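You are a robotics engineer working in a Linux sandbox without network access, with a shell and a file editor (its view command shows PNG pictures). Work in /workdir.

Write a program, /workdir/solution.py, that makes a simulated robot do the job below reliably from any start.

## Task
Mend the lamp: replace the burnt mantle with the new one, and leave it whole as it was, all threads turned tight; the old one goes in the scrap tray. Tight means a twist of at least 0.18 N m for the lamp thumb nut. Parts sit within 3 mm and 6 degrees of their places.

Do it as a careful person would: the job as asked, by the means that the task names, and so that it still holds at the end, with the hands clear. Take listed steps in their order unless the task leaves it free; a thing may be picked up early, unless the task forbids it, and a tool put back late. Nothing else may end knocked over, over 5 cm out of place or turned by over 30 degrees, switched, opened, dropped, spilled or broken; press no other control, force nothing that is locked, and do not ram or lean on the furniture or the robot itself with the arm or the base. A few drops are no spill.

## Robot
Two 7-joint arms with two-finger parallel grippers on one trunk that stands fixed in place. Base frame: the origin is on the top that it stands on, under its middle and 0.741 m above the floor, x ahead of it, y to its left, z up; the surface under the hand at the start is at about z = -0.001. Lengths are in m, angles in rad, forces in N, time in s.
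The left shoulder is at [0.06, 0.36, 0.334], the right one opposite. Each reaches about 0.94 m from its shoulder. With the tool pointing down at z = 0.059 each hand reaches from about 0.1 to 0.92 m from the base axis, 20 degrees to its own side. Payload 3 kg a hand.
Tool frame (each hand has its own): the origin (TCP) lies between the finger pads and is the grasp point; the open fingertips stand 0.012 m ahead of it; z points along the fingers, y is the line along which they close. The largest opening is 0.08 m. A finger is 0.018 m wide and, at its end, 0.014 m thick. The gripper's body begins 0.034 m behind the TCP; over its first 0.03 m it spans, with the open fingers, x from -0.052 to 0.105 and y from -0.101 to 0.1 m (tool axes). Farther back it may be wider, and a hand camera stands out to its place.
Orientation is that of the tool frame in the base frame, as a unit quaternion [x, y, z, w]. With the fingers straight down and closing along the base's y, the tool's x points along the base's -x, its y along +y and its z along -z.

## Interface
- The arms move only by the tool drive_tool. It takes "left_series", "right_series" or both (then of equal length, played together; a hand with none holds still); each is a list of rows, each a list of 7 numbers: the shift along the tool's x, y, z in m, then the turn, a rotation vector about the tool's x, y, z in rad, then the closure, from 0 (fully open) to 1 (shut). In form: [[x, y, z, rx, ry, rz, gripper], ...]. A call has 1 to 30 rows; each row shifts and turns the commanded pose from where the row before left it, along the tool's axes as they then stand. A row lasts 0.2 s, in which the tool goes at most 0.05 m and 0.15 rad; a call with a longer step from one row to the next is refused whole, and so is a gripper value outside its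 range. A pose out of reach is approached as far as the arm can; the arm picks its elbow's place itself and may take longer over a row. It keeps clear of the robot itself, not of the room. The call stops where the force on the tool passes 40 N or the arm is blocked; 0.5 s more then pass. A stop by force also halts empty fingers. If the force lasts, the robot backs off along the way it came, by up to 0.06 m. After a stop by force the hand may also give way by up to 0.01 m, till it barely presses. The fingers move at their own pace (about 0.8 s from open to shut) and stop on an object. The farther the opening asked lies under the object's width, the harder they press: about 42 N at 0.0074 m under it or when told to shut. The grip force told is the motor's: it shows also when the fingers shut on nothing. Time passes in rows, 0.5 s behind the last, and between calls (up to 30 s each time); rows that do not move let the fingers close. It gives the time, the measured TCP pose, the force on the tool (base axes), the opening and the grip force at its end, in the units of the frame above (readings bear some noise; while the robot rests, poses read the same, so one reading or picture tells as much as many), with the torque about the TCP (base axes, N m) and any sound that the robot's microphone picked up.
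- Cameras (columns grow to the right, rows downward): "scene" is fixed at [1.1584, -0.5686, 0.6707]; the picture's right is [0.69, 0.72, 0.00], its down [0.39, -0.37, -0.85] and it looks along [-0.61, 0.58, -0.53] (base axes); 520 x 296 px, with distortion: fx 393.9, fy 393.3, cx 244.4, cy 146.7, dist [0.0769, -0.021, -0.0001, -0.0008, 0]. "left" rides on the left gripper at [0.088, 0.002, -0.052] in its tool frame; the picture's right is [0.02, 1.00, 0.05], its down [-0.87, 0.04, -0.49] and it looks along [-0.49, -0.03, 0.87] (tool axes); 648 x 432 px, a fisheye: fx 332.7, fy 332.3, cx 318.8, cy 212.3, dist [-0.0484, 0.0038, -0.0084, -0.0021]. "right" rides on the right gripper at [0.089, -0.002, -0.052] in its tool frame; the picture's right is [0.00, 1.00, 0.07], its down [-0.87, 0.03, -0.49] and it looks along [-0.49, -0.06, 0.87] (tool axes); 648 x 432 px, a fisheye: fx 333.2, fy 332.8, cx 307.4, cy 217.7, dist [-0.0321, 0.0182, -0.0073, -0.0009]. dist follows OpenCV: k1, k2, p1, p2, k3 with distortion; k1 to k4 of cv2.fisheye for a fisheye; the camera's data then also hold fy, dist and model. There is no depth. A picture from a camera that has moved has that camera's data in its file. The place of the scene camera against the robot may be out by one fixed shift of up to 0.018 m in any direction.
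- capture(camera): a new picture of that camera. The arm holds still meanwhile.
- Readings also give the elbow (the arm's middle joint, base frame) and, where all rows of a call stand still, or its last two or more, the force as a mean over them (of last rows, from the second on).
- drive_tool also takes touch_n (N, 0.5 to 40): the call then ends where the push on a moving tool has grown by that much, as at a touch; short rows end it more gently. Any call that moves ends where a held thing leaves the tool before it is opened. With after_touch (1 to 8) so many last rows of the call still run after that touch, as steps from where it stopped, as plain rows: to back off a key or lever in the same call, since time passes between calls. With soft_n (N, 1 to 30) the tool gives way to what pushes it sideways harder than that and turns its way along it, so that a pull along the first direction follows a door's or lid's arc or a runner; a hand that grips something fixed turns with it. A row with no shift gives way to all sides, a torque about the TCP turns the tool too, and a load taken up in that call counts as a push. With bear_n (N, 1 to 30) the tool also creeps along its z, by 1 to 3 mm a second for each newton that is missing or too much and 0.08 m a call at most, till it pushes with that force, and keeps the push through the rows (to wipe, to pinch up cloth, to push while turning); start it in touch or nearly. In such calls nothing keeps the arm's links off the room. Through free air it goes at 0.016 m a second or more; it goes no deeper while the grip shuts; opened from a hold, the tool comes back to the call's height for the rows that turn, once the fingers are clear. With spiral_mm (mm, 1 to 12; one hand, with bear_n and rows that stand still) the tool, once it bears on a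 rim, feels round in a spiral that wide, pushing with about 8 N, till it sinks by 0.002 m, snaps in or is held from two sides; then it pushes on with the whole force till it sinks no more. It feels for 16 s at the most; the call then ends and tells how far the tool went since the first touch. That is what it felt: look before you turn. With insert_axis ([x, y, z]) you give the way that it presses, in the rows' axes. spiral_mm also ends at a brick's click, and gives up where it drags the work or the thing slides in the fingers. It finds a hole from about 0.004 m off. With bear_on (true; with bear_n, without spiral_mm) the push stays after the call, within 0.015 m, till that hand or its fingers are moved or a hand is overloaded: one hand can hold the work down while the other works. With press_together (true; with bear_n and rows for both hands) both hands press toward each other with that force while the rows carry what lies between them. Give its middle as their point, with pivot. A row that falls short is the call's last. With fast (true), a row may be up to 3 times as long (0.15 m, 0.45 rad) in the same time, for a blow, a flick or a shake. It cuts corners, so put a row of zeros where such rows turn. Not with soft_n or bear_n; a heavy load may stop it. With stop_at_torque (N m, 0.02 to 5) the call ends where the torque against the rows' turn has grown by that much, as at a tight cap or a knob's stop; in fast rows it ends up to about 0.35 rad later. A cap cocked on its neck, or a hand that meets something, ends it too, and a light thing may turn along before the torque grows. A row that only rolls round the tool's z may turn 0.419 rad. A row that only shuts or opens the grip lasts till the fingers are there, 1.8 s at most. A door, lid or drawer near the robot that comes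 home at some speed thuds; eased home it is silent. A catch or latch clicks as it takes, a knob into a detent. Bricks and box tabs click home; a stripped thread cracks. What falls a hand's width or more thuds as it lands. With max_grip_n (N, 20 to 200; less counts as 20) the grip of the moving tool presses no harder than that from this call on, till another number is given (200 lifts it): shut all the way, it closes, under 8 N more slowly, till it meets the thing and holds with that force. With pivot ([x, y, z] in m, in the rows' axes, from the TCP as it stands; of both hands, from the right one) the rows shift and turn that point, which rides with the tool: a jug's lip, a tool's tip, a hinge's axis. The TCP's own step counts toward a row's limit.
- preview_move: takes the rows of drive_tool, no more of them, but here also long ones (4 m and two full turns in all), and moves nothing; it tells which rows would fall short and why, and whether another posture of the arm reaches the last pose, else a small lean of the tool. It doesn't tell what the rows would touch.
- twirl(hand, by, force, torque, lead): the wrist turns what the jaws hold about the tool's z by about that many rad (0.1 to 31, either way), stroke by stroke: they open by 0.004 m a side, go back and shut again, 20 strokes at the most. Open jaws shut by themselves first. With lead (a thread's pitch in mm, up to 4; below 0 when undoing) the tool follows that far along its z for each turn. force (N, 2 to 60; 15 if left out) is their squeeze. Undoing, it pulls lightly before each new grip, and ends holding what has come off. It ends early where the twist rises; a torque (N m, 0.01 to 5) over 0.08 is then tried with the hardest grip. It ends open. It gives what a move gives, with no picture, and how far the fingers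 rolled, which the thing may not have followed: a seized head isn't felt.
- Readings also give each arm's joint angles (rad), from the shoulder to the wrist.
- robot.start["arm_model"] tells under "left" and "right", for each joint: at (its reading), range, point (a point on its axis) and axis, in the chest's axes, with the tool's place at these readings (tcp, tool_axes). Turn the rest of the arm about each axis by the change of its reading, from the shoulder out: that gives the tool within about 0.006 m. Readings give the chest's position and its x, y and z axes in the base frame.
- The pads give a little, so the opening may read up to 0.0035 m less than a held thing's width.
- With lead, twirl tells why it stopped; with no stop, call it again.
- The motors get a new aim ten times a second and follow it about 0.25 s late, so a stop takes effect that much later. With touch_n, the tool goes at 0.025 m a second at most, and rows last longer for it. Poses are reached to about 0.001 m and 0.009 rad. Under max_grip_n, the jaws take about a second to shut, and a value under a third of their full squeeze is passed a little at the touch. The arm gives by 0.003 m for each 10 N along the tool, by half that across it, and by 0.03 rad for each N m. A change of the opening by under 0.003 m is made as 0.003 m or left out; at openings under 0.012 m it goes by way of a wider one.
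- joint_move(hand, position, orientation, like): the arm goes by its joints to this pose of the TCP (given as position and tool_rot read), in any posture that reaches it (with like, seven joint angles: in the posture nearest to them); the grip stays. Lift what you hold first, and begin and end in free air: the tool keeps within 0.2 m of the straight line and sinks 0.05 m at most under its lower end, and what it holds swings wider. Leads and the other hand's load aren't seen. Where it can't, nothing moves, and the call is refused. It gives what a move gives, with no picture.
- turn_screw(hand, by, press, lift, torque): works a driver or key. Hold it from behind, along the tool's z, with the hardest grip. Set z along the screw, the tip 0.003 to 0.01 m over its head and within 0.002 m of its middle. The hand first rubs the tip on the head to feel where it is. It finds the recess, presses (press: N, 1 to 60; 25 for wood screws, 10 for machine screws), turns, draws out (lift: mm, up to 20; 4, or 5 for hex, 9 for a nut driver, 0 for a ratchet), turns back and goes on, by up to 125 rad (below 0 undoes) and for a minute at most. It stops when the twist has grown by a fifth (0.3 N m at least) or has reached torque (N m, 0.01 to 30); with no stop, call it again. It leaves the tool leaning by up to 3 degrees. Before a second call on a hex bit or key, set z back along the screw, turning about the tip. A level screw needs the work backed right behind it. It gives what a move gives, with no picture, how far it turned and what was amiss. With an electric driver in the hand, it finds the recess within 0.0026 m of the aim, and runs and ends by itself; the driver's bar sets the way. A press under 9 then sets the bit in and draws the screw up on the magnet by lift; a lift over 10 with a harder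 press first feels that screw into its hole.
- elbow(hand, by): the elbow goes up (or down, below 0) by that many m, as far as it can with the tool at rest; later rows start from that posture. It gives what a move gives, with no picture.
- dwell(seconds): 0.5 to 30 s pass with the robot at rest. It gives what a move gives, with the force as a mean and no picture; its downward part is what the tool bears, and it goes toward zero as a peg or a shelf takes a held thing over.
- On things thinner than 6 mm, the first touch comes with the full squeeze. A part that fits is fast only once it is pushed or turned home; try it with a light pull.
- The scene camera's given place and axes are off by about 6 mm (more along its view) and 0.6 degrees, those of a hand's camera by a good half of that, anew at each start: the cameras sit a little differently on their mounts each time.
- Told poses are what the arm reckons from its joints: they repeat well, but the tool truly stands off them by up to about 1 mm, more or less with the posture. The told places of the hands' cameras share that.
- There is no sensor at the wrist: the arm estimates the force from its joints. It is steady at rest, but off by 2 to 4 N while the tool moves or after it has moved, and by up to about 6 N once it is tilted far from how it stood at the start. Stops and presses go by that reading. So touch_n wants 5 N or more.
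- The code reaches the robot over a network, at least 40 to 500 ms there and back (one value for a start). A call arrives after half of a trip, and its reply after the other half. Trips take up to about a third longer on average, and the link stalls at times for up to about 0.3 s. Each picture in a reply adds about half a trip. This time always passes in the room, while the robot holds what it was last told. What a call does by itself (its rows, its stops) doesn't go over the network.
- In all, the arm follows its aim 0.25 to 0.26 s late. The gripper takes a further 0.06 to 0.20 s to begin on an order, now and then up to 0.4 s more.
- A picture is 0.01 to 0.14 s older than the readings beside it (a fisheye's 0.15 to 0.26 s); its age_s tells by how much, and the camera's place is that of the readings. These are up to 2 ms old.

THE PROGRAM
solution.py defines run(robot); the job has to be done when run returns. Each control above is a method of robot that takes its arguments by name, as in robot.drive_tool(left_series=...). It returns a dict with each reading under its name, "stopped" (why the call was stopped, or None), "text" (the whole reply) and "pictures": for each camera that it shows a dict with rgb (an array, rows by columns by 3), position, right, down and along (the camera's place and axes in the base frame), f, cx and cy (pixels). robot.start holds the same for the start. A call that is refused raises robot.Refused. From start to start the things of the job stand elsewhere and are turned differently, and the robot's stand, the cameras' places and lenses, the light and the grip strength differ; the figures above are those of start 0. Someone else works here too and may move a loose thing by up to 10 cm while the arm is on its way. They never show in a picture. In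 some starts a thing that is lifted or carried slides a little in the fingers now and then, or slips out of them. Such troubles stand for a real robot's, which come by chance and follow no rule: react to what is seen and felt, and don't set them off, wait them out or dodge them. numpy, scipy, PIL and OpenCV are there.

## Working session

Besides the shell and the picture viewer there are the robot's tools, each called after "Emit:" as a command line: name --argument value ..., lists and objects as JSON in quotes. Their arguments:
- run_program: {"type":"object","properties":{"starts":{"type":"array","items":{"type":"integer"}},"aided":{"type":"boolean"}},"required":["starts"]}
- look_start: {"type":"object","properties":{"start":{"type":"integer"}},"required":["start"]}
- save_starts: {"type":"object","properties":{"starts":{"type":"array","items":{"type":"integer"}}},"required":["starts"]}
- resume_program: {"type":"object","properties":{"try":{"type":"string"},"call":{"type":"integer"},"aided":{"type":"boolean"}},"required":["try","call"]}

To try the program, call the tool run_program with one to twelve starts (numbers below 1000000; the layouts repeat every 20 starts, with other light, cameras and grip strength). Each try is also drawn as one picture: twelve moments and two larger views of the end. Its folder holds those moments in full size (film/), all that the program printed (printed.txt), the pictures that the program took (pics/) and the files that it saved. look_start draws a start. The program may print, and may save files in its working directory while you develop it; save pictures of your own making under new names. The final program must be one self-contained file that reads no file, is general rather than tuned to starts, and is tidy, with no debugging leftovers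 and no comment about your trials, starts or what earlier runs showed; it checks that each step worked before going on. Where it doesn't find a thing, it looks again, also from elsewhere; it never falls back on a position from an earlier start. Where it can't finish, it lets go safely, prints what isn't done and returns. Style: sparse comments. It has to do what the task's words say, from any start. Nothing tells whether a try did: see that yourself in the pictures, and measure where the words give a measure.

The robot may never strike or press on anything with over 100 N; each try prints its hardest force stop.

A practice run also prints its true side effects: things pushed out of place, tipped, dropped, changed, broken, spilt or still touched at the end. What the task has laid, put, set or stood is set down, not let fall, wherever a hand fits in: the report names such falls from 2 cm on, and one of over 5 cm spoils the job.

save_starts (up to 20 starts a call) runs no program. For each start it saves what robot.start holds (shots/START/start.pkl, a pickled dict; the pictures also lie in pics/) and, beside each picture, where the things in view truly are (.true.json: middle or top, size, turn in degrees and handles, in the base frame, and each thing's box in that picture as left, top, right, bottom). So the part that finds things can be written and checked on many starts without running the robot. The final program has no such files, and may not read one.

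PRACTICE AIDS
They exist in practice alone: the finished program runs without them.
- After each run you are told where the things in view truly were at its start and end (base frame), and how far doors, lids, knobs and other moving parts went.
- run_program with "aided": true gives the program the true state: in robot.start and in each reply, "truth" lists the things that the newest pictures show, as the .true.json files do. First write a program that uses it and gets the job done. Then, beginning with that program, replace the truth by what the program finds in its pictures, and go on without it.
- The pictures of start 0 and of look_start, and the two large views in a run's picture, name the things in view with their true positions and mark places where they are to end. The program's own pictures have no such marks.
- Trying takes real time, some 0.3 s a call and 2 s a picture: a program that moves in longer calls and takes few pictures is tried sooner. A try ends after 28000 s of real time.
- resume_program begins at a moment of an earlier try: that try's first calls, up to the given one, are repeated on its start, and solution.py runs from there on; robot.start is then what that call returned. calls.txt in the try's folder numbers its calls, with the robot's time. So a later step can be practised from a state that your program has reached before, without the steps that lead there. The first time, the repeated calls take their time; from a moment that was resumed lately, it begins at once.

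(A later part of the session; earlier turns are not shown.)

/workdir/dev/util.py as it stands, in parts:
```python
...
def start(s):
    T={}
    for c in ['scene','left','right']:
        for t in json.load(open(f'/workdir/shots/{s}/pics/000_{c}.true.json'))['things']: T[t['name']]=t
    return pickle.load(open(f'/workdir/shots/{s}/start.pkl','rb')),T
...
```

```bash
cd /workdir && ls -la . dev runs && cat dev/p0_head.py dev/p1_motion.py
```

```text
.:
total 36
drwxr-xr-x  8 agent agent 4096 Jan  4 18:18 .
drwxr-xr-x 22 root  root  4096 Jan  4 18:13 ..
drwxr-xr-x  2 agent agent 4096 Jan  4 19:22 dev
drwxr-xr-x  2 agent agent 4096 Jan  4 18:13 pics
drwxr-xr-x 10 agent agent 4096 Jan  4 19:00 runs
drwxr-xr-x 32 agent agent 4096 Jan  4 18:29 shots
-rw-r--r--  1 agent agent 3732 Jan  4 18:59 solution.py
drwxr-xr-x  3 agent agent 4096 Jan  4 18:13 start0
drwxr-xr-x  2 agent agent 4096 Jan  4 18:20 v

dev:
total 52
drwxr-xr-x 2 agent agent 4096 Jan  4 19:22 .
drwxr-xr-x 8 agent agent 4096 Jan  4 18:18 ..
-rw-r--r-- 1 agent agent 2817 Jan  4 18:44 base.py
-rw-r--r-- 1 agent agent 1718 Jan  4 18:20 cam.py
-rw-r--r-- 1 agent agent  822 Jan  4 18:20 mont.py
-rw-r--r-- 1 agent agent  988 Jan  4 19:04 p0_head.py
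-rw-r--r-- 1 agent agent 6517 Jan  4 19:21 p1_motion.py
-rw-r--r-- 1 agent agent 7423 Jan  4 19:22 p2_arm.py
-rw-r--r-- 1 agent agent 1506 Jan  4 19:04 t_reach.py
-rw-r--r-- 1 agent agent 1723 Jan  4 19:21 t_reach2.py
-rw-r--r-- 1 agent agent  713 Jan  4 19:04 util.py

runs:
total 40
drwxr-xr-x 10 agent agent 4096 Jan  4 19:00 .
drwxr-xr-x  8 agent agent 4096 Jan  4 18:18 ..
drwxr-xr-x  4 agent agent 4096 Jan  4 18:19 002_start0
drwxr-xr-x  4 agent agent 4096 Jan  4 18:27 003_start0
drwxr-xr-x  4 agent agent 4096 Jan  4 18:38 005_start0
drwxr-xr-x  4 agent agent 4096 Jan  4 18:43 006_start0
drwxr-xr-x  4 agent agent 4096 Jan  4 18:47 007_start0
drwxr-xr-x  4 agent agent 4096 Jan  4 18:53 008_start0
drwxr-xr-x  4 agent agent 4096 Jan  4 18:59 009_start0
drwxr-xr-x  4 agent agent 4096 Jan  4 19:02 010_start0
"""Replace the burnt mantle of a paraffin lamp."""

import itertools
from collections import namedtuple

import cv2
import numpy as np
from scipy import ndimage
from scipy.optimize import least_squares
from scipy.spatial.transform import Rotation

UP = np.array([0.0, 0.0, 1.0])
DOWNWARD = np.diag([-1.0, 1.0, -1.0])
OPENING = 0.08
FINGERTIP = 0.012
SLANT = np.pi / 4


class Failed(Exception):
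    """A step cannot be completed."""


def spin(vector):
    return Rotation.from_rotvec(vector).as_matrix()


def spin_of(matrix):
    return Rotation.from_matrix(matrix).as_rotvec()


def norm(v):
    return np.linalg.norm(v, axis=-1)


def unit(v):
    v = np.asarray(v, float)
    return v / (norm(v)[..., None] + 1e-12)


def wrap(angle):
    return (angle + np.pi) % (2 * np.pi) - np.pi


def heading(angle):
    angle = np.asarray(angle, float)
    return np.stack([np.cos(angle), np.sin(angle), 0 * angle], -1)


def at_height(point, z):
    return np.array([point[0], point[1], z])


# ---------------------------------------------------------------- motion

class Pose:
    """A tool pose. The yaw is not wrapped, so it also tells how the wrist is wound."""

    def __init__(self, p, yaw, lean=0.0):
        self.p = np.array(p, float)
        self.yaw = float(yaw)
        self.lean = np.array([0.0, lean, 0.0] if np.isscalar(lean) else lean, float)
        self.R = spin(self.yaw * UP) @ DOWNWARD @ spin(self.lean)

    @classmethod
    def of(cls, p, R, near):
        yaw = near + wrap(np.arctan2(-R[0, 1], R[1, 1]) - near)
        return cls(p, yaw, spin_of((spin(yaw * UP) @ DOWNWARD).T @ R))

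    def shifted(self, by):
        return Pose(self.p + by, self.yaw, self.lean)

    def raised(self, by):
        return self.shifted(by * UP)

    def toward(self, other, t):
        return Pose(self.p + t * (other.p - self.p), self.yaw + t * (other.yaw - self.yaw),
                    self.lean + t * (other.lean - self.lean))

    def line_to(self, other, step=0.04, turn=0.14):
        angle = abs(other.yaw - self.yaw) + norm(other.lean - self.lean)
        n = int(np.ceil(max(1, norm(other.p - self.p) / step, angle / turn)))
        return [self.toward(other, (i + 1) / n) for i in range(n)]


class Post(namedtuple("Post", "foot radius top")):
    """An upright cylinder to keep clear of."""

    def distance(self, points):
        side = norm(points[..., :2] - np.asarray(self.foot)[:2]) - self.radius
        over = points[..., 2] - self.top
        return np.hypot(side.clip(0), over.clip(0)) + np.maximum(side, over).clip(max=0)


class Block(namedtuple("Block", "middle axes half")):
    """A box to keep clear of."""

    def distance(self, points):
        out = np.abs((points - self.middle) @ self.axes) - self.half
        return norm(out.clip(0)) + out.max(-1).clip(max=0)


class Balls(namedtuple("Balls", "middles radii")):
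    """Spheres to keep clear of."""

    def distance(self, points):
        return (norm(points[..., None, :] - self.middles) - self.radii).min(-1)


def clearance(middles, radii, obstacles):
    gap = np.ones(middles.shape[:-2])
    for obstacle in obstacles:
        gap = np.minimum(gap, (obstacle.distance(middles) - radii).min(-1))
    return gap


class Kinematics:
    """Postures of one arm, for many tool poses at once."""

    # Spheres over the hand (x, y, z, radius in the tool frame) and over the forearm
    # (back from the wrist, to the side, radius).
    HAND = np.array(
        [[0, y, z, 0.013] for y in (-0.05, 0, 0.05) for z in (0, -0.02)]
        + [[0, y, z, 0.024] for y in np.linspace(-0.08, 0.08, 7) for z in (-0.055, -0.085)]
        + [[0.09, 0, -0.055, 0.02], [0.055, 0, -0.07, 0.012], [-0.035, 0, -0.06, 0.024],
           [0, 0, -0.13, 0.047], [0, 0, -0.19, 0.052], [0, 0, -0.24, 0.052],
           [0, -0.06, -0.125, 0.033], [0, 0.06, -0.125, 0.033]])
    FOREARM = np.array([[0, 0, 0.06], [0, 0.07, 0.06], [0.07, 0.09, 0.038], [0.12, 0.085, 0.038],
                        [0.18, 0.05, 0.05], [0.22, 0, 0.06], [0.29, 0, 0.06]])

    def __init__(self, start, hand):
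        model = start["arm_model"][hand]
        chest, axes = np.array(start["chest position"]), np.array(start["chest axes"])
        self.at = np.array(model["at"])
        self.low, self.high = np.array(model["range"]).T
        self.points = np.array(model["point"]) @ axes + chest
        self.axes = unit(np.array(model["axis"]) @ axes)
        self.tcp = np.array(model["tcp"]) @ axes + chest
        self.tool = spin(spin_of((np.array(model["tool_axes"]) @ axes).T))
        self.shoulder = self.points[0]
        self.mirror = np.sign(self.axes[0, 2])

    def forward(self, q):
        R, t = np.tile(np.eye(3), (len(q), 1, 1)), np.zeros((len(q), 3))
        points, axes = [], []
        for point, axis, angle in zip(self.points, self.axes, (q - self.at).T):
            points.append(R @ point + t)
            axes.append(R @ axis)
            K = np.cross(np.eye(3), axis)
            angle = angle[:, None, None]
            R = R @ (np.eye(3) + np.sin(angle) * K + (1 - np.cos(angle)) * (K @ K))
            t = points[-1] - R @ point
        return np.stack(points, 1), np.stack(axes, 1), R @ self.tcp + t, R @ self.tool

    def approach(self, q, p, R, rounds=2):
        """Move the postures q toward the poses; gives them with what is left to go."""
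        for i in range(rounds + 1):
            points, axes, tcp, tool = self.forward(q)
            error = np.hstack([p - tcp, 0.2 * spin_of(R @ tool.transpose(0, 2, 1))])
            if i == rounds:
                return q, norm(error)
            Jt = np.concatenate([np.cross(axes, tcp[:, None] - points), 0.2 * axes], 2)
            J = Jt.transpose(0, 2, 1)
            rest = -0.05 * q * np.eye(7)[2]
            wanted = error[..., None] - J @ rest[..., None]
            change = rest + (Jt @ np.linalg.solve(J @ Jt + 1e-4 * np.eye(6), wanted))[..., 0]
            change /= np.maximum(1, np.abs(change).max(1, keepdims=True) / 0.3)
            q = np.clip(q + change, self.low, self.high)

    def follow(self, q, origin, goals, steps=16):
        """The postures in which straight moves from origin to each goal end."""
        q = np.tile(q, (len(goals), 1))
        p = np.array([g.p for g in goals]) - origin.p
        yaw = np.array([[g.yaw] for g in goals]) - origin.yaw
        lean = np.array([g.lean for g in goals]) - origin.lean
        for t in [*np.linspace(0, 1, steps + 1)[1:], 1, 1, 1]:
            R = spin((origin.yaw + t * yaw) * UP) @ DOWNWARD @ spin(origin.lean + t * lean)
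            q, miss = self.approach(q, origin.p + t * p, R)
        return q, miss

    def strain(self, q):
        """Grows near joint limits, a stretched elbow and a straight wrist."""
        margin = np.minimum(q - self.low, self.high - q)
        return (((0.45 - margin).clip(0) / 0.25) ** 2).sum(1) \
            + ((1.2 - np.abs(q[:, 3])).clip(0) / 0.5) ** 2 \
            + ((0.6 - q[:, 5]).clip(0) / 0.5) ** 2 + 0.2 * q[:, 2] ** 2

    def body(self, q):
        """Spheres that cover the hand and the links."""
        points, axes, tcp, tool = self.forward(q)
        hand = tcp[:, None] + self.HAND[:, :3] @ tool.transpose(0, 2, 1)
        forearm = points[:, 5:6] + self.mirror * (self.FOREARM[:, 1:2] * axes[:, 5:6]
                                                  - self.FOREARM[:, :1] * axes[:, 4:5])
        return (np.concatenate([hand, forearm, points[:, 3:4]], 1),
                np.concatenate([self.HAND[:, 3], self.FOREARM[:, 2], [0.1]]))
```

```bash
cd /workdir && cat dev/p2_arm.py dev/util.py dev/cam.py dev/mont.py dev/base.py
```

```text
class Arm:
    """One arm, driven through absolute poses."""

    def __init__(self, robot, hand):
        self.robot, self.hand = robot, hand
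        self.kin = Kinematics(robot.start, hand)
        self.closure = 0.0
        self.read(robot.start)

    def read(self, reply, expected=None):
        def get(name):
            return np.array(reply[f"{self.hand}_{name}"])

        self.joints, self.force, self.torque = get("joint angles"), get("wrist_force"), get("wrist_torque")
        self.width = float(get("width"))
        reach = get("position") - self.kin.shoulder
        wound = np.arctan2(reach[1], reach[0]) - self.kin.mirror * self.joints[6]
        self.pose = Pose.of(get("position"), Rotation.from_quat(get("tool_rot")).as_matrix(), wound)
        # The aim is the commanded pose that rows start from; readings pull it back slowly.
        self.aim = self.pose
        if expected is not None and not reply["stopped"] and self.is_at(expected):
            self.aim = Pose.of(expected.p, expected.R, self.pose.yaw).toward(self.pose, 0.3)
        return reply["stopped"]

    def is_at(self, pose, within=0.003):
        return norm(self.pose.p - pose.p) < within and norm(spin_of(self.pose.R.T @ pose.R)) < 10 * within

    def call(self, control, **arguments):
        return self.read(getattr(self.robot, control)(hand=self.hand, **arguments))

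    def drive(self, poses, **options):
        """Go through the poses, one row each; gives the reason of a stop, if any."""
        rows = [[*(a.R.T @ (b.p - a.p)).tolist(), *spin_of(a.R.T @ b.R).tolist(), self.closure]
                for a, b in zip([self.aim, *poses], poses)]
        for i in range(0, len(rows), 30):
            reply = self.robot.drive_tool(**{f"{self.hand}_series": rows[i:i + 30]}, **options)
            stopped = self.read(reply, poses[i:i + 30][-1])
            if stopped:
                return stopped
        return None

    def move(self, *goals, step=0.04, turn=0.14, **options):
        legs = [a.line_to(b, step, turn) for a, b in zip([self.aim, *goals], goals)]
        return self.drive(list(itertools.chain(*legs)), **options)

    def settle(self, goal, within=0.0003):
        for _ in range(3):
            if norm((goal.p - self.pose.p)[:2]) < within and self.is_at(goal, 0.001):
                return None
            self.aim = self.aim.toward(self.pose, 0.4)
            stopped = self.move(goal, step=0.02)
            if stopped:
                return stopped
        return None

    def roll(self, angle, pace, advance=0.0, **options):
        """Turn about the tool's own axis, clockwise seen from above."""
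        n = int(np.ceil(abs(angle) / pace))
        start = self.aim
        return self.drive([Pose.of(start.p + t * advance * start.R[:, 2], start.R @ spin(t * angle * UP),
                                   start.yaw - t * angle) for t in np.arange(1, n + 1) / n], **options)

    def open(self, width=OPENING):
        self.closure = float(np.clip(1 - width / OPENING, 0, 1))
        self.drive([self.aim])

    def shut(self, squeeze=20):
        self.closure = 1.0
        self.drive([self.aim], max_grip_n=squeeze)

    def body(self):
        middles, radii = self.kin.body(self.joints[None])
        return Balls(middles[0], radii)

    def options(self, poses, lift=0.0):
        return Options(self, poses, lift)

    def route(self, goal, obstacles, load=None):
        """Waypoints up, across and down to the goal, by the cheapest clear way."""
        start = self.aim
        lowest = max(start.p[2], goal.p[2])
        middle = (start.p + goal.p) / 2
        inward = unit(at_height(self.kin.shoulder - middle, 0))
        aside = np.cross(UP, inward)
        ways = []
        for z in [lowest, *np.arange(0.44, lowest + 0.02, -0.06)]:
            for via in (0 * UP, 0.1 * inward, -0.1 * inward, 0.1 * aside, -0.1 * aside):
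                for timing in ((0, 0.5, 1), (1, 1, 1), (0, 0, 0), (0, 1, 1), (0, 0, 1)):
                    places = (start.p, start.p, middle + via, goal.p, goal.p)
                    turns = [start.toward(goal, t) for t in (0, *timing, 1)]
                    ways.append([start, *(Pose(at_height(p, z), t.yaw, t.lean)
                                          for p, t in zip(places, turns)), goal])
        gap, miss, strain = self.try_ways(ways, obstacles, load)
        length = np.array([sum(max(norm(b.p - a.p), 0.28 * abs(b.yaw - a.yaw)) for a, b in zip(w, w[1:]))
                           for w in ways])
        best = np.argmin(crowding(gap) + miss / 0.002 + 0.5 * strain + 2 * length)
        way = ways[best]
        return [b for a, b in zip(way, way[1:])
                if b is goal or norm(b.p - a.p) + norm(b.R - a.R).sum() + abs(b.yaw - a.yaw) > 1e-6], gap[best]

    def try_ways(self, ways, obstacles, load):
        """The least clearance, worst shortfall and worst strain along each way."""
        nodes = np.array([[[*w.p, w.yaw, *w.lean] for w in way] for way in ways])
        q = np.tile(self.joints, (len(ways), 1))
        gap, miss, strain = np.ones(len(ways)), np.zeros(len(ways)), np.zeros(len(ways))
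        for a, b in zip(nodes.transpose(1, 0, 2), nodes.transpose(1, 0, 2)[1:]):
            n = int(np.ceil(max(norm((b - a)[:, :3]).max() / 0.05, norm((b - a)[:, 3:]).max() / 0.3)))
            for t in np.arange(1, n + 1) / max(n, 1):
                node = a + t * (b - a)
                R = spin(node[:, 3:4] * UP) @ DOWNWARD @ spin(node[:, 4:])
                q, short = self.kin.approach(q, node[:, :3], R, 3)
                miss, strain = np.maximum(miss, short), np.maximum(strain, self.kin.strain(q))
                gap = np.minimum(gap, clearance(*self.kin.body(q), obstacles))
                if load is not None:
                    carried = node[:, None, :3] + load.middles @ R.transpose(0, 2, 1)
                    gap = np.minimum(gap, clearance(carried, load.radii, obstacles))
        return gap, miss, strain


def crowding(gap):
    return ((0.05 - gap).clip(0) / 0.02) ** 2 + ((0.015 - gap).clip(0) / 0.004) ** 2 \
        + 3 * (0.1 - gap).clip(0)


class Options:
    """Poses to choose from, each reached from straight above."""

    def __init__(self, arm, poses, lift):
        self.poses = poses
        kin = arm.kin
        q, miss = kin.follow(arm.joints, arm.aim, [p.raised(lift) for p in poses])
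        p, R = np.array([p.p for p in poses]), np.array([p.R for p in poses])
        self.effort = np.zeros(len(poses))
        bodies = []
        for height in np.linspace(lift, 0, 1 + int(np.ceil(lift / 0.05))):
            q, miss = kin.approach(q, p + height * UP, R, 4)
            self.effort = np.maximum(self.effort, kin.strain(q) + miss / 0.0005)
            middles, self.radii = kin.body(q)
            bodies.append(middles)
        self.middles = np.stack(bodies, 1)
        self.effort += 0.05 * np.abs([pose.yaw - arm.aim.yaw for pose in poses])

    def gaps(self, obstacles):
        return clearance(self.middles, self.radii, obstacles).min(1)

    def costs(self, obstacles):
        return self.effort + crowding(self.gaps(obstacles))

    def best(self, obstacles, extra=0.0):
        costs = self.costs(obstacles) + extra
        i = np.argmin(costs)
        sweep = Balls(self.middles[i].reshape(-1, 3), np.tile(self.radii, self.middles.shape[1]))
        return Choice(self.poses[i], costs[i], sweep)


Choice = namedtuple("Choice", "pose cost sweep")

import json,pickle,numpy as np,cv2
from mont import mont
def start(s):
    T={}
    for c in ['scene','left','right']:
        for t in json.load(open(f'/workdir/shots/{s}/pics/000_{c}.true.json'))['things']: T[t['name']]=t
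    return pickle.load(open(f'/workdir/shots/{s}/start.pkl','rb')),T
def poly(im,cam,P,col=(0,255,255),closed=True,k=1):
    P=np.array(P,float); n=len(P)
    for i in range(n if closed else n-1):
        uv=(cam.project(np.linspace(P[i],P[(i+1)%n],12))+.5)*k-.5
        cv2.polylines(im,[np.round(np.clip(uv,-5000,5000)*16).astype(np.int32)],False,col,1,cv2.LINE_AA,4)
def circ(c,r,n=24):
    a=np.linspace(0,2*np.pi,n,endpoint=False); return np.array(c)+r*np.c_[np.cos(a),np.sin(a),0*a]
import numpy as np, cv2, json
class Cam:
    def __init__(s, pic):
        s.rgb = pic['rgb']; s.p = np.array(pic['position'], float)
        s.R = np.array([pic['right'], pic['down'], pic['along']], float).T
        s.f = np.array([pic['f'], pic.get('fy', pic['f'])]); s.c = np.array([pic['cx'], pic['cy']])
        s.k = np.array(pic['dist'], float); s.fish = pic['model'] == 'fisheye'
    def project(s, P):
        q = (np.asarray(P, float) - s.p) @ s.R
        if s.fish:
            r = np.hypot(q[..., 0], q[..., 1]) + 1e-12
            t = np.arctan2(r, q[..., 2]); t2 = t * t; k = s.k
            d = t * (1 + t2 * (k[0] + t2 * (k[1] + t2 * (k[2] + t2 * k[3]))))
            return q[..., :2] * (d / r)[..., None] * s.f + s.c
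        xy = q[..., :2] / q[..., 2:]; r2 = (xy ** 2).sum(-1, keepdims=True)
        return xy * (1 + s.k[0] * r2 + s.k[1] * r2 * r2) * s.f + s.c
def load(f):
    d=json.load(open(f.replace('.png','.json'))); d['rgb']=cv2.imread(f)[:,:,::-1].copy(); return d
def side(cam,c,w,z0,z1,res):
    d=np.array(c[:2])-cam.p[:2]; d/=np.linalg.norm(d); u=np.array([d[1],-d[0],0])
    a,z=np.meshgrid(np.arange(-w,w,res),np.arange(z1,z0,-res))
    P=np.array([c[0],c[1],0])+a[...,None]*u+z[...,None]*np.array([0,0,1.])
    uv=cam.project(P).astype(np.float32)
    im=cv2.remap(cam.rgb,uv[...,0],uv[...,1],cv2.INTER_CUBIC)[:,:,::-1].copy()
    im=(255*(im/255.)**0.7).astype(np.uint8)
    for zz in np.arange(np.ceil(z0*100)/100,z1,0.01):
        y=int(round((z1-zz)/res)); cv2.line(im,(0,y),(15,y),(0,255,255)); cv2.putText(im,'%d'%round(zz*1000),(17,y+4),0,0.4,(0,255,255))
        for aa in np.arange(-0.05,0.051,0.01): cv2.circle(im,(int(round((aa+w)/res)),y),1,(0,255,255),-1)
    return im
import sys,cv2,numpy as np
def mont(ims,out,cols=3,scale=1.0,labels=None):
    ims=[cv2.resize(i,None,fx=scale,fy=scale,interpolation=cv2.INTER_CUBIC if scale>1 else cv2.INTER_AREA) for i in ims]
    h=max(i.shape[0] for i in ims);w=max(i.shape[1] for i in ims)
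    rows=(len(ims)+cols-1)//cols
    M=np.zeros((rows*h,cols*w,3),np.uint8)
    for k,i in enumerate(ims):
        r,c=divmod(k,cols);M[r*h:r*h+i.shape[0],c*w:c*w+i.shape[1]]=i
        if labels: cv2.putText(M,str(labels[k]),(c*w+3,r*h+14),0,0.45,(0,255,255),1)
    cv2.imwrite(out,M)
if __name__=='__main__':
    out,cols,scale,flip=sys.argv[1],int(sys.argv[2]),float(sys.argv[3]),int(sys.argv[4])
    ims=[cv2.imread(f) for f in sys.argv[5:]]
    if flip: ims=[i[::-1,::-1] for i in ims]
    mont(ims,out,cols,scale,[f.split('/')[-1] for f in sys.argv[5:]])
import numpy as np, cv2, pickle
from scipy.spatial.transform import Rotation as Rot

def down(yaw=0.0):
    return Rot.from_euler('z', yaw).as_matrix() @ np.diag([-1.0, 1.0, -1.0])

class Arm:
    def __init__(s, robot, name):
        s.robot, s.name = robot, name
        s.read(robot.start)
        s.grip = 1 - s.width / 0.08 if robot.start[name+'_gripper_force']<3 else 1.0
        s.grip=float(np.clip(s.grip,0,1))
    def read(s, r):
        n = s.name
        s.last = r
        s.p = np.array(r[n + '_position']); s.R = Rot.from_quat(r[n + '_tool_rot']).as_matrix()
        s.f = np.array(r[n + '_wrist_force']); s.tq = np.array(r[n + '_wrist_torque'])
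        s.width = r[n + '_width']; s.q = np.array(r[n + '_joint angles'])
        return r
    def rows(s, p=None, R=None, step=0.04, turn=0.14):
        p = s.p if p is None else np.asarray(p, float)
        R = s.R if R is None else R
        rv = Rot.from_matrix(s.R.T @ R).as_rotvec()
        n = int(max(1, np.ceil(np.linalg.norm(p - s.p) / step), np.ceil(np.linalg.norm(rv) / turn)))
        out = []
        for i in range(n):
            Ri = s.R @ Rot.from_rotvec(rv * i / n).as_matrix()
            out.append([*map(float, Ri.T @ (p - s.p) / n), *map(float, rv / n), s.grip])
        return out
    def drive(s, rows, **kw):
        for i in range(0, len(rows), 30):
            r = s.read(s.robot.drive_tool(**{s.name + '_series': rows[i:i + 30]}, **kw))
            if r['stopped']:
                print('STOP', r['stopped']); break
        return r
    def move(s, p=None, R=None, step=0.04, turn=0.14, **kw):
        return s.drive(s.rows(p, R, step, turn), **kw)
    def jaws(s, w, n=1, **kw):
        s.grip = float(np.clip(1 - w / 0.08, 0, 1))
        return s.drive([[0, 0, 0, 0, 0, 0, s.grip]] * n, **kw)
    def snap(s, tag=None):
        r = s.robot.capture(camera=s.name)
        if tag: pickle.dump(r, open(tag + '.pkl', 'wb'))
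        return r
    def say(s, tag):
        print(tag, 't', s.last['t'], 'p', s.p, 'f', s.f, 'tq', s.tq, 'w', s.width, 'gf', s.last[s.name+'_gripper_force'], 'q7', s.q[6])

def truth(r):
    t = r['truth']
    t = t['things'] if isinstance(t, dict) else t
    return {x['name']: x for x in t}

def brief(r):
    return ' | '.join(l for l in r['text'].split('\n') if not l.startswith(('left_','chest','right_elbow','right_tool','right_joint','right joints')))
def tsay(r,*names):
    T=truth(r)
    for n in names:
        if n in T: print('   ',n,T[n]['centre'],T[n]['yaw'],T[n]['tilt'])
def slant(az, tilt):
    return down(az+np.pi) @ Rot.from_euler('y', tilt).as_matrix()
def short(r):
    return brief(r).replace('right_','').replace('wrist_','').replace('the force on the tool changed by as much as was asked; the commanded pose now lies on the row\'s line, as far along as the tool got','touch')
```

```bash
cd /workdir && cat dev/t_reach2.py; cat solution.py; ls shots/0 shots/0/pics; cat shots/0/pics/*scene*.true.json | head -150
```

```text
exec(open('t_reach.py').read().split('for s in range(20)')[0])
for s in (0,4,5,11,13,14,15,16,17,18):
    d,T=start(s); O=obst(T); c=np.array(T['lamp hood']['centre']); top=T['paraffin lamp']['foot_top_z'][1]; lamp=[Post(c,0.065,0.06),Post(c,0.045,0.095),Post(c,0.005,top)]
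    t=np.array(T['scrap']['top'])
    for h in('left','right'):
        K=Kinematics(d,h); o=Pose(d[h+'_position'],0); u=unit(at_height(t-K.shoulder,0))
        G=[Pose(t-u*b+0.035*UP,y,l) for b in (0,0.025) for y in np.arange(-4.4,4.5,0.2) for l in(-0.35,-0.2,0,0.2,0.4,0.6,0.785)]
        q,miss=K.follow(K.at,o,G); g=clearance(*K.body(q),O+lamp)
        cost=K.strain(q)+miss/0.001+((0.05-g).clip(0)/0.02)**2
        for i in cost.argsort()[:2]:
            print(s,h,'%.1f'%cost[i],'D %.3f'%norm((G[i].p-K.shoulder)[:2]),'y %.1f l %.2f'%(G[i].yaw,G[i].lean[1]),'gap %.3f miss %.4f'%(g[i],miss[i]),q[i])
d,T=start(19); O=obst(T); c=np.array(T['lamp hood']['centre']); top=T['paraffin lamp']['foot_top_z'][1]; lamp=[Post(c,0.06,0.06),Post(c,0.045,0.095),Post(c,0.005,top)]
for h in('left','right'):
    K=Kinematics(d,h); o=Pose(d[h+'_position'],0)
    for l in (0,0.4,0.785):
        G=[Pose(at_height(T['new mantle']['centre'],0.025),y,l) for y in np.arange(-5.4,5.5,0.1)]
        q,miss=K.follow(K.at,o,G); g=clearance(*K.body(q),O+lamp)
        cost=K.strain(q)+miss/0.001+((0.05-g).clip(0)/0.02)**2
        for i in cost.argsort()[:3]:
            C,r=K.body(q[i:i+1])
            print(19,h,'%.1f'%cost[i],'y %.1f l %.2f'%(G[i].yaw,G[i].lean[1]),'gap %.3f miss %.4f'%(g[i],miss[i]),q[i],[(round((ob.distance(C)-r).min(),3),(ob.distance(C)-r).argmin()) for ob in (O[1],O[4],*lamp)].__repr__().replace('np.float64','').replace('np.int64',''))
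import numpy as np, cv2, pickle
from scipy.spatial.transform import Rotation as Rot

def down(yaw=0.0):
    return Rot.from_euler('z', yaw).as_matrix() @ np.diag([-1.0, 1.0, -1.0])

class Arm:
    def __init__(s, robot, name):
        s.robot, s.name = robot, name
        s.read(robot.start)
        s.grip = 1 - s.width / 0.08 if robot.start[name+'_gripper_force']<3 else 1.0
        s.grip=float(np.clip(s.grip,0,1))
    def read(s, r):
        n = s.name
        s.last = r
        s.p = np.array(r[n + '_position']); s.R = Rot.from_quat(r[n + '_tool_rot']).as_matrix()
        s.f = np.array(r[n + '_wrist_force']); s.tq = np.array(r[n + '_wrist_torque'])
        s.width = r[n + '_width']; s.q = np.array(r[n + '_joint angles'])
        return r
    def rows(s, p=None, R=None, step=0.04, turn=0.14):
        p = s.p if p is None else np.asarray(p, float)
        R = s.R if R is None else R
        rv = Rot.from_matrix(s.R.T @ R).as_rotvec()
        n = int(max(1, np.ceil(np.linalg.norm(p - s.p) / step), np.ceil(np.linalg.norm(rv) / turn)))
        out = []
        for i in range(n):
            Ri = s.R @ Rot.from_rotvec(rv * i / n).as_matrix()
            out.append([*map(float, Ri.T @ (p - s.p) / n), *map(float, rv / n), s.grip])
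        return out
    def drive(s, rows, **kw):
        for i in range(0, len(rows), 30):
            r = s.read(s.robot.drive_tool(**{s.name + '_series': rows[i:i + 30]}, **kw))
            if r['stopped']:
                print('STOP', r['stopped']); break
        return r
    def move(s, p=None, R=None, step=0.04, turn=0.14, **kw):
        return s.drive(s.rows(p, R, step, turn), **kw)
    def jaws(s, w, n=1, **kw):
        s.grip = float(np.clip(1 - w / 0.08, 0, 1))
        return s.drive([[0, 0, 0, 0, 0, 0, s.grip]] * n, **kw)
    def snap(s, tag=None):
        r = s.robot.capture(camera=s.name)
        if tag: pickle.dump(r, open(tag + '.pkl', 'wb'))
        return r
    def say(s, tag):
        print(tag, 't', s.last['t'], 'p', s.p, 'f', s.f, 'tq', s.tq, 'w', s.width, 'gf', s.last[s.name+'_gripper_force'], 'q7', s.q[6])

def truth(r):
    t = r['truth']
    t = t['things'] if isinstance(t, dict) else t
    return {x['name']: x for x in t}

def brief(r):
    return ' | '.join(l for l in r['text'].split('\n') if not l.startswith(('left_','chest','right_elbow','right_tool','right_joint','right joints')))
def tsay(r,*names):
    T=truth(r)
    for n in names:
        if n in T: print('   ',n,T[n]['centre'],T[n]['yaw'],T[n]['tilt'])
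def slant(az, tilt):
    return down(az+np.pi) @ Rot.from_euler('y', tilt).as_matrix()
def short(r):
    return brief(r).replace('right_','').replace('wrist_','').replace('the force on the tool changed by as much as was asked; the commanded pose now lies on the row\'s line, as far along as the tool got','touch')

def run(robot):
    a = Arm(robot, 'right')
    def line(tag,r):
        T=truth(r); print(tag,a.p[2],'yaw %.1f'%np.degrees(np.arctan2(-a.R[1,0],-a.R[0,0])),a.f[2],a.tq[2],(T['lamp thumb nut']['yaw']-T['paraffin lamp']['yaw'])%360,T['paraffin lamp']['yaw'],T['lamp hood']['yaw'],T['lamp hood']['centre'][:2],(r['stopped'] or '')[:40], *[l[:100] for l in r['text'].split('\n') if not l.startswith(('left','right','chest','t:'))])
    for n in (10,10,6):
        r=a.jaws(0,max_grip_n=20)
        r=a.drive([[0,0,0.00115*0.41/6.283,0,0,0.41,1]]*n); line('fwd ',r)
        r=a.jaws(0.036)
        r=a.drive([[0,0,0,0,0,-0.41,0.55]]*n)
    a.move([0.5397,0.0446,0.1875])
    r=a.jaws(0,max_grip_n=200); line('shut',r)
    r=a.drive([[0,0,0,0,0,0,1]]*6,bear_n=15); line('bear',r)
    for k in range(40):
        r=a.drive([[0,0,0,0,0,0.012,1]]*2,bear_n=15); line('f',r)
    a.snap()
    r=a.jaws(0.036); line('open',r)
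shots/0:
pics
start.pkl

shots/0/pics:
000_left.json
000_left.png
000_left.true.json
000_right.json
000_right.png
000_right.true.json
000_scene.json
000_scene.png
000_scene.true.json
{"time_s": 0.0, "things": [{"name": "paraffin lamp", "centre": [0.543, 0.052, 0.09], "size": [0.125, 0.108, 0.184], "yaw": 66.0, "tilt": 0, "foot_top_z": [-0.001, 0.182], "box": [227, 146, 272, 190]}, {"name": "new mantle", "centre": [0.633, -0.098, 0.019], "size": [0.025, 0.025, 0.041], "yaw": -12.0, "tilt": 0, "foot_top_z": [-0.001, 0.039], "box": [226, 204, 237, 223]}, {"name": "lamp globe", "centre": [0.54, 0.045, 0.111], "size": [0.056, 0.056, 0.069], "yaw": 66.0, "tilt": 0, "foot_top_z": [0.077, 0.146], "box": [237, 140, 258, 157]}, {"name": "lamp hood", "centre": [0.54, 0.045, 0.156], "size": [0.08, 0.08, 0.032], "yaw": 66.0, "tilt": 0, "foot_top_z": [0.14, 0.172], "box": [232, 120, 263, 142]}, {"name": "lamp thumb nut", "centre": [0.54, 0.045, 0.179], "size": [0.026, 0.026, 0.014], "yaw": 66.0, "tilt": 0, "foot_top_z": [0.172, 0.186], "box": [243, 116, 253, 124]}, {"name": "burnt mantle", "centre": [0.54, 0.045, 0.112], "size": [0.025, 0.025, 0.041], "yaw": 66.0, "tilt": 0, "foot_top_z": [0.092, 0.133], "box": [243, 142, 252, 152]}, {"name": "scrap", "top": [0.836, 0.051, 0.002], "size": [0.117, 0.093], "yaw": -8.0}, {"name": "leaflet", "centre": [0.518, 0.32, 0.141], "size": [0.452, 0.207, 0.285], "yaw": 0.0, "tilt": 0, "foot_top_z": [-0.001, 0.284], "box": [233, 31, 401, 185]}]}
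```

```bash
cd /workdir && cat dev/t_reach.py; ls runs/*/pics | head -120; cd dev; python3 - <<'E'
from util import *
np.set_printoptions(precision=3,suppress=True)
for s in range(20):
    d,T=start(s)
    print(s, 'lamp',T['lamp hood']['centre'][:2], 'mantle',T.get('new mantle',{}).get('centre'), 'tray',T['scrap']['top'][:2],T['scrap']['yaw'], 'leaf',T['leaflet']['centre'][:2],T['leaflet']['yaw'], 'L',np.round(d['left_position'],2),'R',np.round(d['right_position'],2))
E
```

```text
exec(open('p0_head.py').read()+open('p1_motion.py').read())
from util import *
import time
def obst(T):
    L=T['leaflet'];W=L['size'][0];y=np.radians(L['yaw']);u=heading(y);v=heading(y+np.pi/2);z0=L['foot_top_z'][0]
    f=at_height(L['centre'],z0)-0.229*W*v; w=0.866*UP+0.5*v
    return [Block(f+0.365*W*w,np.array([u,w,np.cross(u,w)]).T,np.array([W/2,0.365*W,0.003])),Post([0,0],0.022,0.9),Post([0,0],0.05,0.12)]+[Post([0.06,y],0.075,0.4) for y in(-.36,.36)]
np.set_printoptions(precision=2,suppress=True,linewidth=200)
for s in range(20):
    d,T=start(s); O=obst(T); c=np.array(T['lamp hood']['centre']); lamp=[Post(c,0.07,0.1),Post(c,0.01,0.21)]
    for h in('left','right'):
        K=Kinematics(d,h); o=Pose(d[h+'_position'],0); out=''; t0=time.time()
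        for name,p,tilts,zs,ob in(('top',c,[0],(0.17,0.26),O),('sl',c,[SLANT],(0.125,0.29),O),('man',T['new mantle']['centre'],[SLANT],(0.03,0.15),O+lamp),('tray',T['scrap']['top'],[SLANT],(0.035,0.12),O+lamp)):
            yaws=np.arange(-5,5.5,0.2); cost=0;cl=1
            for z in zs[::-1]:
                q,miss=K.follow(K.at,o,[Pose(at_height(p,z),y,tilts[0]) for y in yaws])
                g=clearance(*K.body(q),ob); cl=np.minimum(cl,g)
                cost=np.maximum(cost,K.strain(q)+miss/0.001+((0.05-g).clip(0)/0.025)**2)
            i=cost.argmin(); ok=yaws[cost<max(1.5,cost[i]+1)]
            out+=f' | {name} {cost[i]:5.1f} y{yaws[i]:4.1f} n{len(ok):2d} c{cl[i]*100:3.0f}'
        print(f'{s:2d}',h[0],out)
print(time.time()-t0)
runs/002_start0/pics:
000_left.json
000_left.png
000_right.json
000_right.png
000_scene.json
000_scene.png
002_right.json
002_right.png
006_right.json
006_right.png
009_right.json
009_right.png
012_right.json
012_right.png
016_right.json
016_right.png
018_right.json
018_right.png
020_right.json
020_right.png
024_right.json
024_right.png
026_right.json
026_right.png

runs/003_start0/pics:
000_left.json
000_left.png
000_right.json
000_right.png
000_scene.json
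000_scene.png
004_left.json
004_left.png
006_left.json
006_left.png
012_right.json
012_right.png
015_right.json
015_right.png
018_right.json
018_right.png
021_right.json
021_right.png
024_right.json
024_right.png
027_right.json
027_right.png
030_right.json
030_right.png
033_right.json
033_right.png

runs/005_start0/pics:
040_right.json
040_right.png
045_right.json
045_right.png
048_right.json
048_right.png
051_right.json
051_right.png
054_right.json
054_right.png
057_right.json
057_right.png
061_right.json
061_right.png
064_right.json
064_right.png
067_right.json
067_right.png
071_right.json
071_right.png
073_right.json
073_right.png
074_scene.json
074_scene.png
077_left.json
077_left.png

runs/006_start0/pics:
073_right.json
073_right.png
075_right.json
075_right.png
077_right.json
077_right.png
079_right.json
079_right.png
086_right.json
086_right.png
090_right.json
090_right.png
093_right.json
093_right.png
095_right.json
095_right.png
098_right.json
098_right.png
103_right.json
103_right.png
106_right.json
106_right.png
108_right.json
108_right.png
110_right.json
110_right.png
112_right.json
112_right.png
116_right.json
116_right.png
118_right.json
118_right.png

runs/007_start0/pics:
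121_right.json
121_right.png
130_right.json
0 lamp [0.54, 0.045] mantle [0.633, -0.098, 0.019] tray [0.836, 0.051] -8.0 leaf [0.518, 0.32] 0.0 L [0.52 0.19 0.35] R [ 0.58 -0.27  0.39]
1 lamp [0.468, -0.051] mantle [0.596, -0.027, 0.022] tray [0.205, -0.068] 160.0 leaf [0.429, -0.332] 170.0 L [0.55 0.21 0.4 ] R [ 0.45 -0.27  0.39]
2 lamp [0.477, 0.099] mantle [0.73, -0.014, 0.02] tray [0.287, -0.048] 177.0 leaf [0.57, -0.214] -180.0 L [0.59 0.36 0.37] R [ 0.51 -0.18  0.45]
3 lamp [0.401, -0.012] mantle [0.613, 0.069, 0.014] tray [0.144, -0.029] 129.0 leaf [0.431, -0.354] 138.0 L [0.53 0.2  0.36] R [ 0.52 -0.23  0.46]
4 lamp [0.504, -0.016] mantle [0.336, -0.075, 0.014] tray [0.714, 0.15] 10.0 leaf [0.384, 0.313] 27.0 L [0.56 0.22 0.34] R [ 0.58 -0.2   0.35]
5 lamp [0.557, -0.094] mantle [0.48, -0.238, 0.021] tray [0.756, 0.087] 5.0 leaf [0.386, 0.168] 26.0 L [0.58 0.2  0.47] R [ 0.55 -0.3   0.46]
6 lamp [0.378, 0.024] mantle [0.654, -0.037, 0.015] tray [0.146, -0.045] 172.0 leaf [0.444, -0.293] 178.0 L [0.66 0.22 0.36] R [ 0.55 -0.25  0.36]
7 lamp [0.508, -0.073] mantle [0.627, 0.108, 0.021] tray [0.325, -0.034] -179.0 leaf [0.637, -0.29] 174.0 L [0.56 0.18 0.39] R [ 0.53 -0.22  0.45]
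8 lamp [0.438, -0.095] mantle [0.55, -0.083, 0.016] tray [0.212, -0.024] 147.0 leaf [0.455, -0.325] 174.0 L [0.48 0.05 0.42] R [ 0.48 -0.35  0.39]
9 lamp [0.596, -0.042] mantle [0.679, 0.136, 0.019] tray [0.301, -0.038] 169.0 leaf [0.572, -0.306] 170.0 L [0.5  0.21 0.4 ] R [ 0.48 -0.19  0.43]
10 lamp [0.291, 0.262] mantle [0.302, 0.143, 0.014] tray [0.386, -0.049] -94.0 leaf [0.566, 0.192] -66.0 L [0.37 0.55 0.39] R [0.51 0.09 0.39]
11 lamp [0.494, -0.109] mantle [0.479, 0.016, 0.021] tray [0.765, 0.157] 28.0 leaf [0.39, 0.222] 17.0 L [0.54 0.13 0.39] R [ 0.46 -0.24  0.41]
12 lamp [0.478, -0.04] mantle [0.688, -0.056, 0.019] tray [0.214, -0.083] 169.0 leaf [0.532, -0.359] 153.0 L [0.6  0.22 0.43] R [ 0.61 -0.26  0.46]
13 lamp [0.506, 0.012] mantle [0.33, 0.025, 0.022] tray [0.758, 0.12] 23.0 leaf [0.482, 0.337] 12.0 L [0.58 0.35 0.39] R [ 0.55 -0.16  0.38]
14 lamp [0.581, -0.04] mantle [0.433, -0.139, 0.018] tray [0.801, 0.065] 8.0 leaf [0.462, 0.229] 8.0 L [0.58 0.19 0.39] R [ 0.5  -0.21  0.35]
15 lamp [0.603, 0.081] mantle [0.515, -0.105, 0.019] tray [0.796, 0.093] 4.0 leaf [0.559, 0.288] 12.0 L [0.45 0.28 0.44] R [ 0.55 -0.14  0.39]
16 lamp [0.553, -0.135] mantle [0.403, -0.169, 0.019] tray [0.777, 0.15] 1.0 leaf [0.455, 0.186] 8.0 L [0.56 0.15 0.44] R [ 0.51 -0.32  0.39]
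17 lamp [0.65, -0.111] mantle [0.462, -0.179, 0.018] tray [0.855, 0.069] 13.0 leaf [0.525, 0.136] -3.0 L [0.48 0.08 0.44] R [ 0.44 -0.31  0.43]
18 lamp [0.489, -0.078] mantle [0.246, -0.192, 0.016] tray [0.729, 0.048] -3.0 leaf [0.498, 0.269] 6.0 L [0.62 0.19 0.46] R [ 0.5  -0.27  0.45]
19 lamp [0.184, 0.137] mantle [0.067, 0.24, 0.013] tray [0.349, -0.1] -92.0 leaf [0.572, 0.272] -104.0 L [0.39 0.46 0.44] R [0.49 0.02 0.42]
```

```bash
cd /workdir && python3 dev/mont.py v/a.png 3 1.0 0 shots/{0,17,19}/pics/000_{scene,left,right}.png
```

```text
(no output)
```

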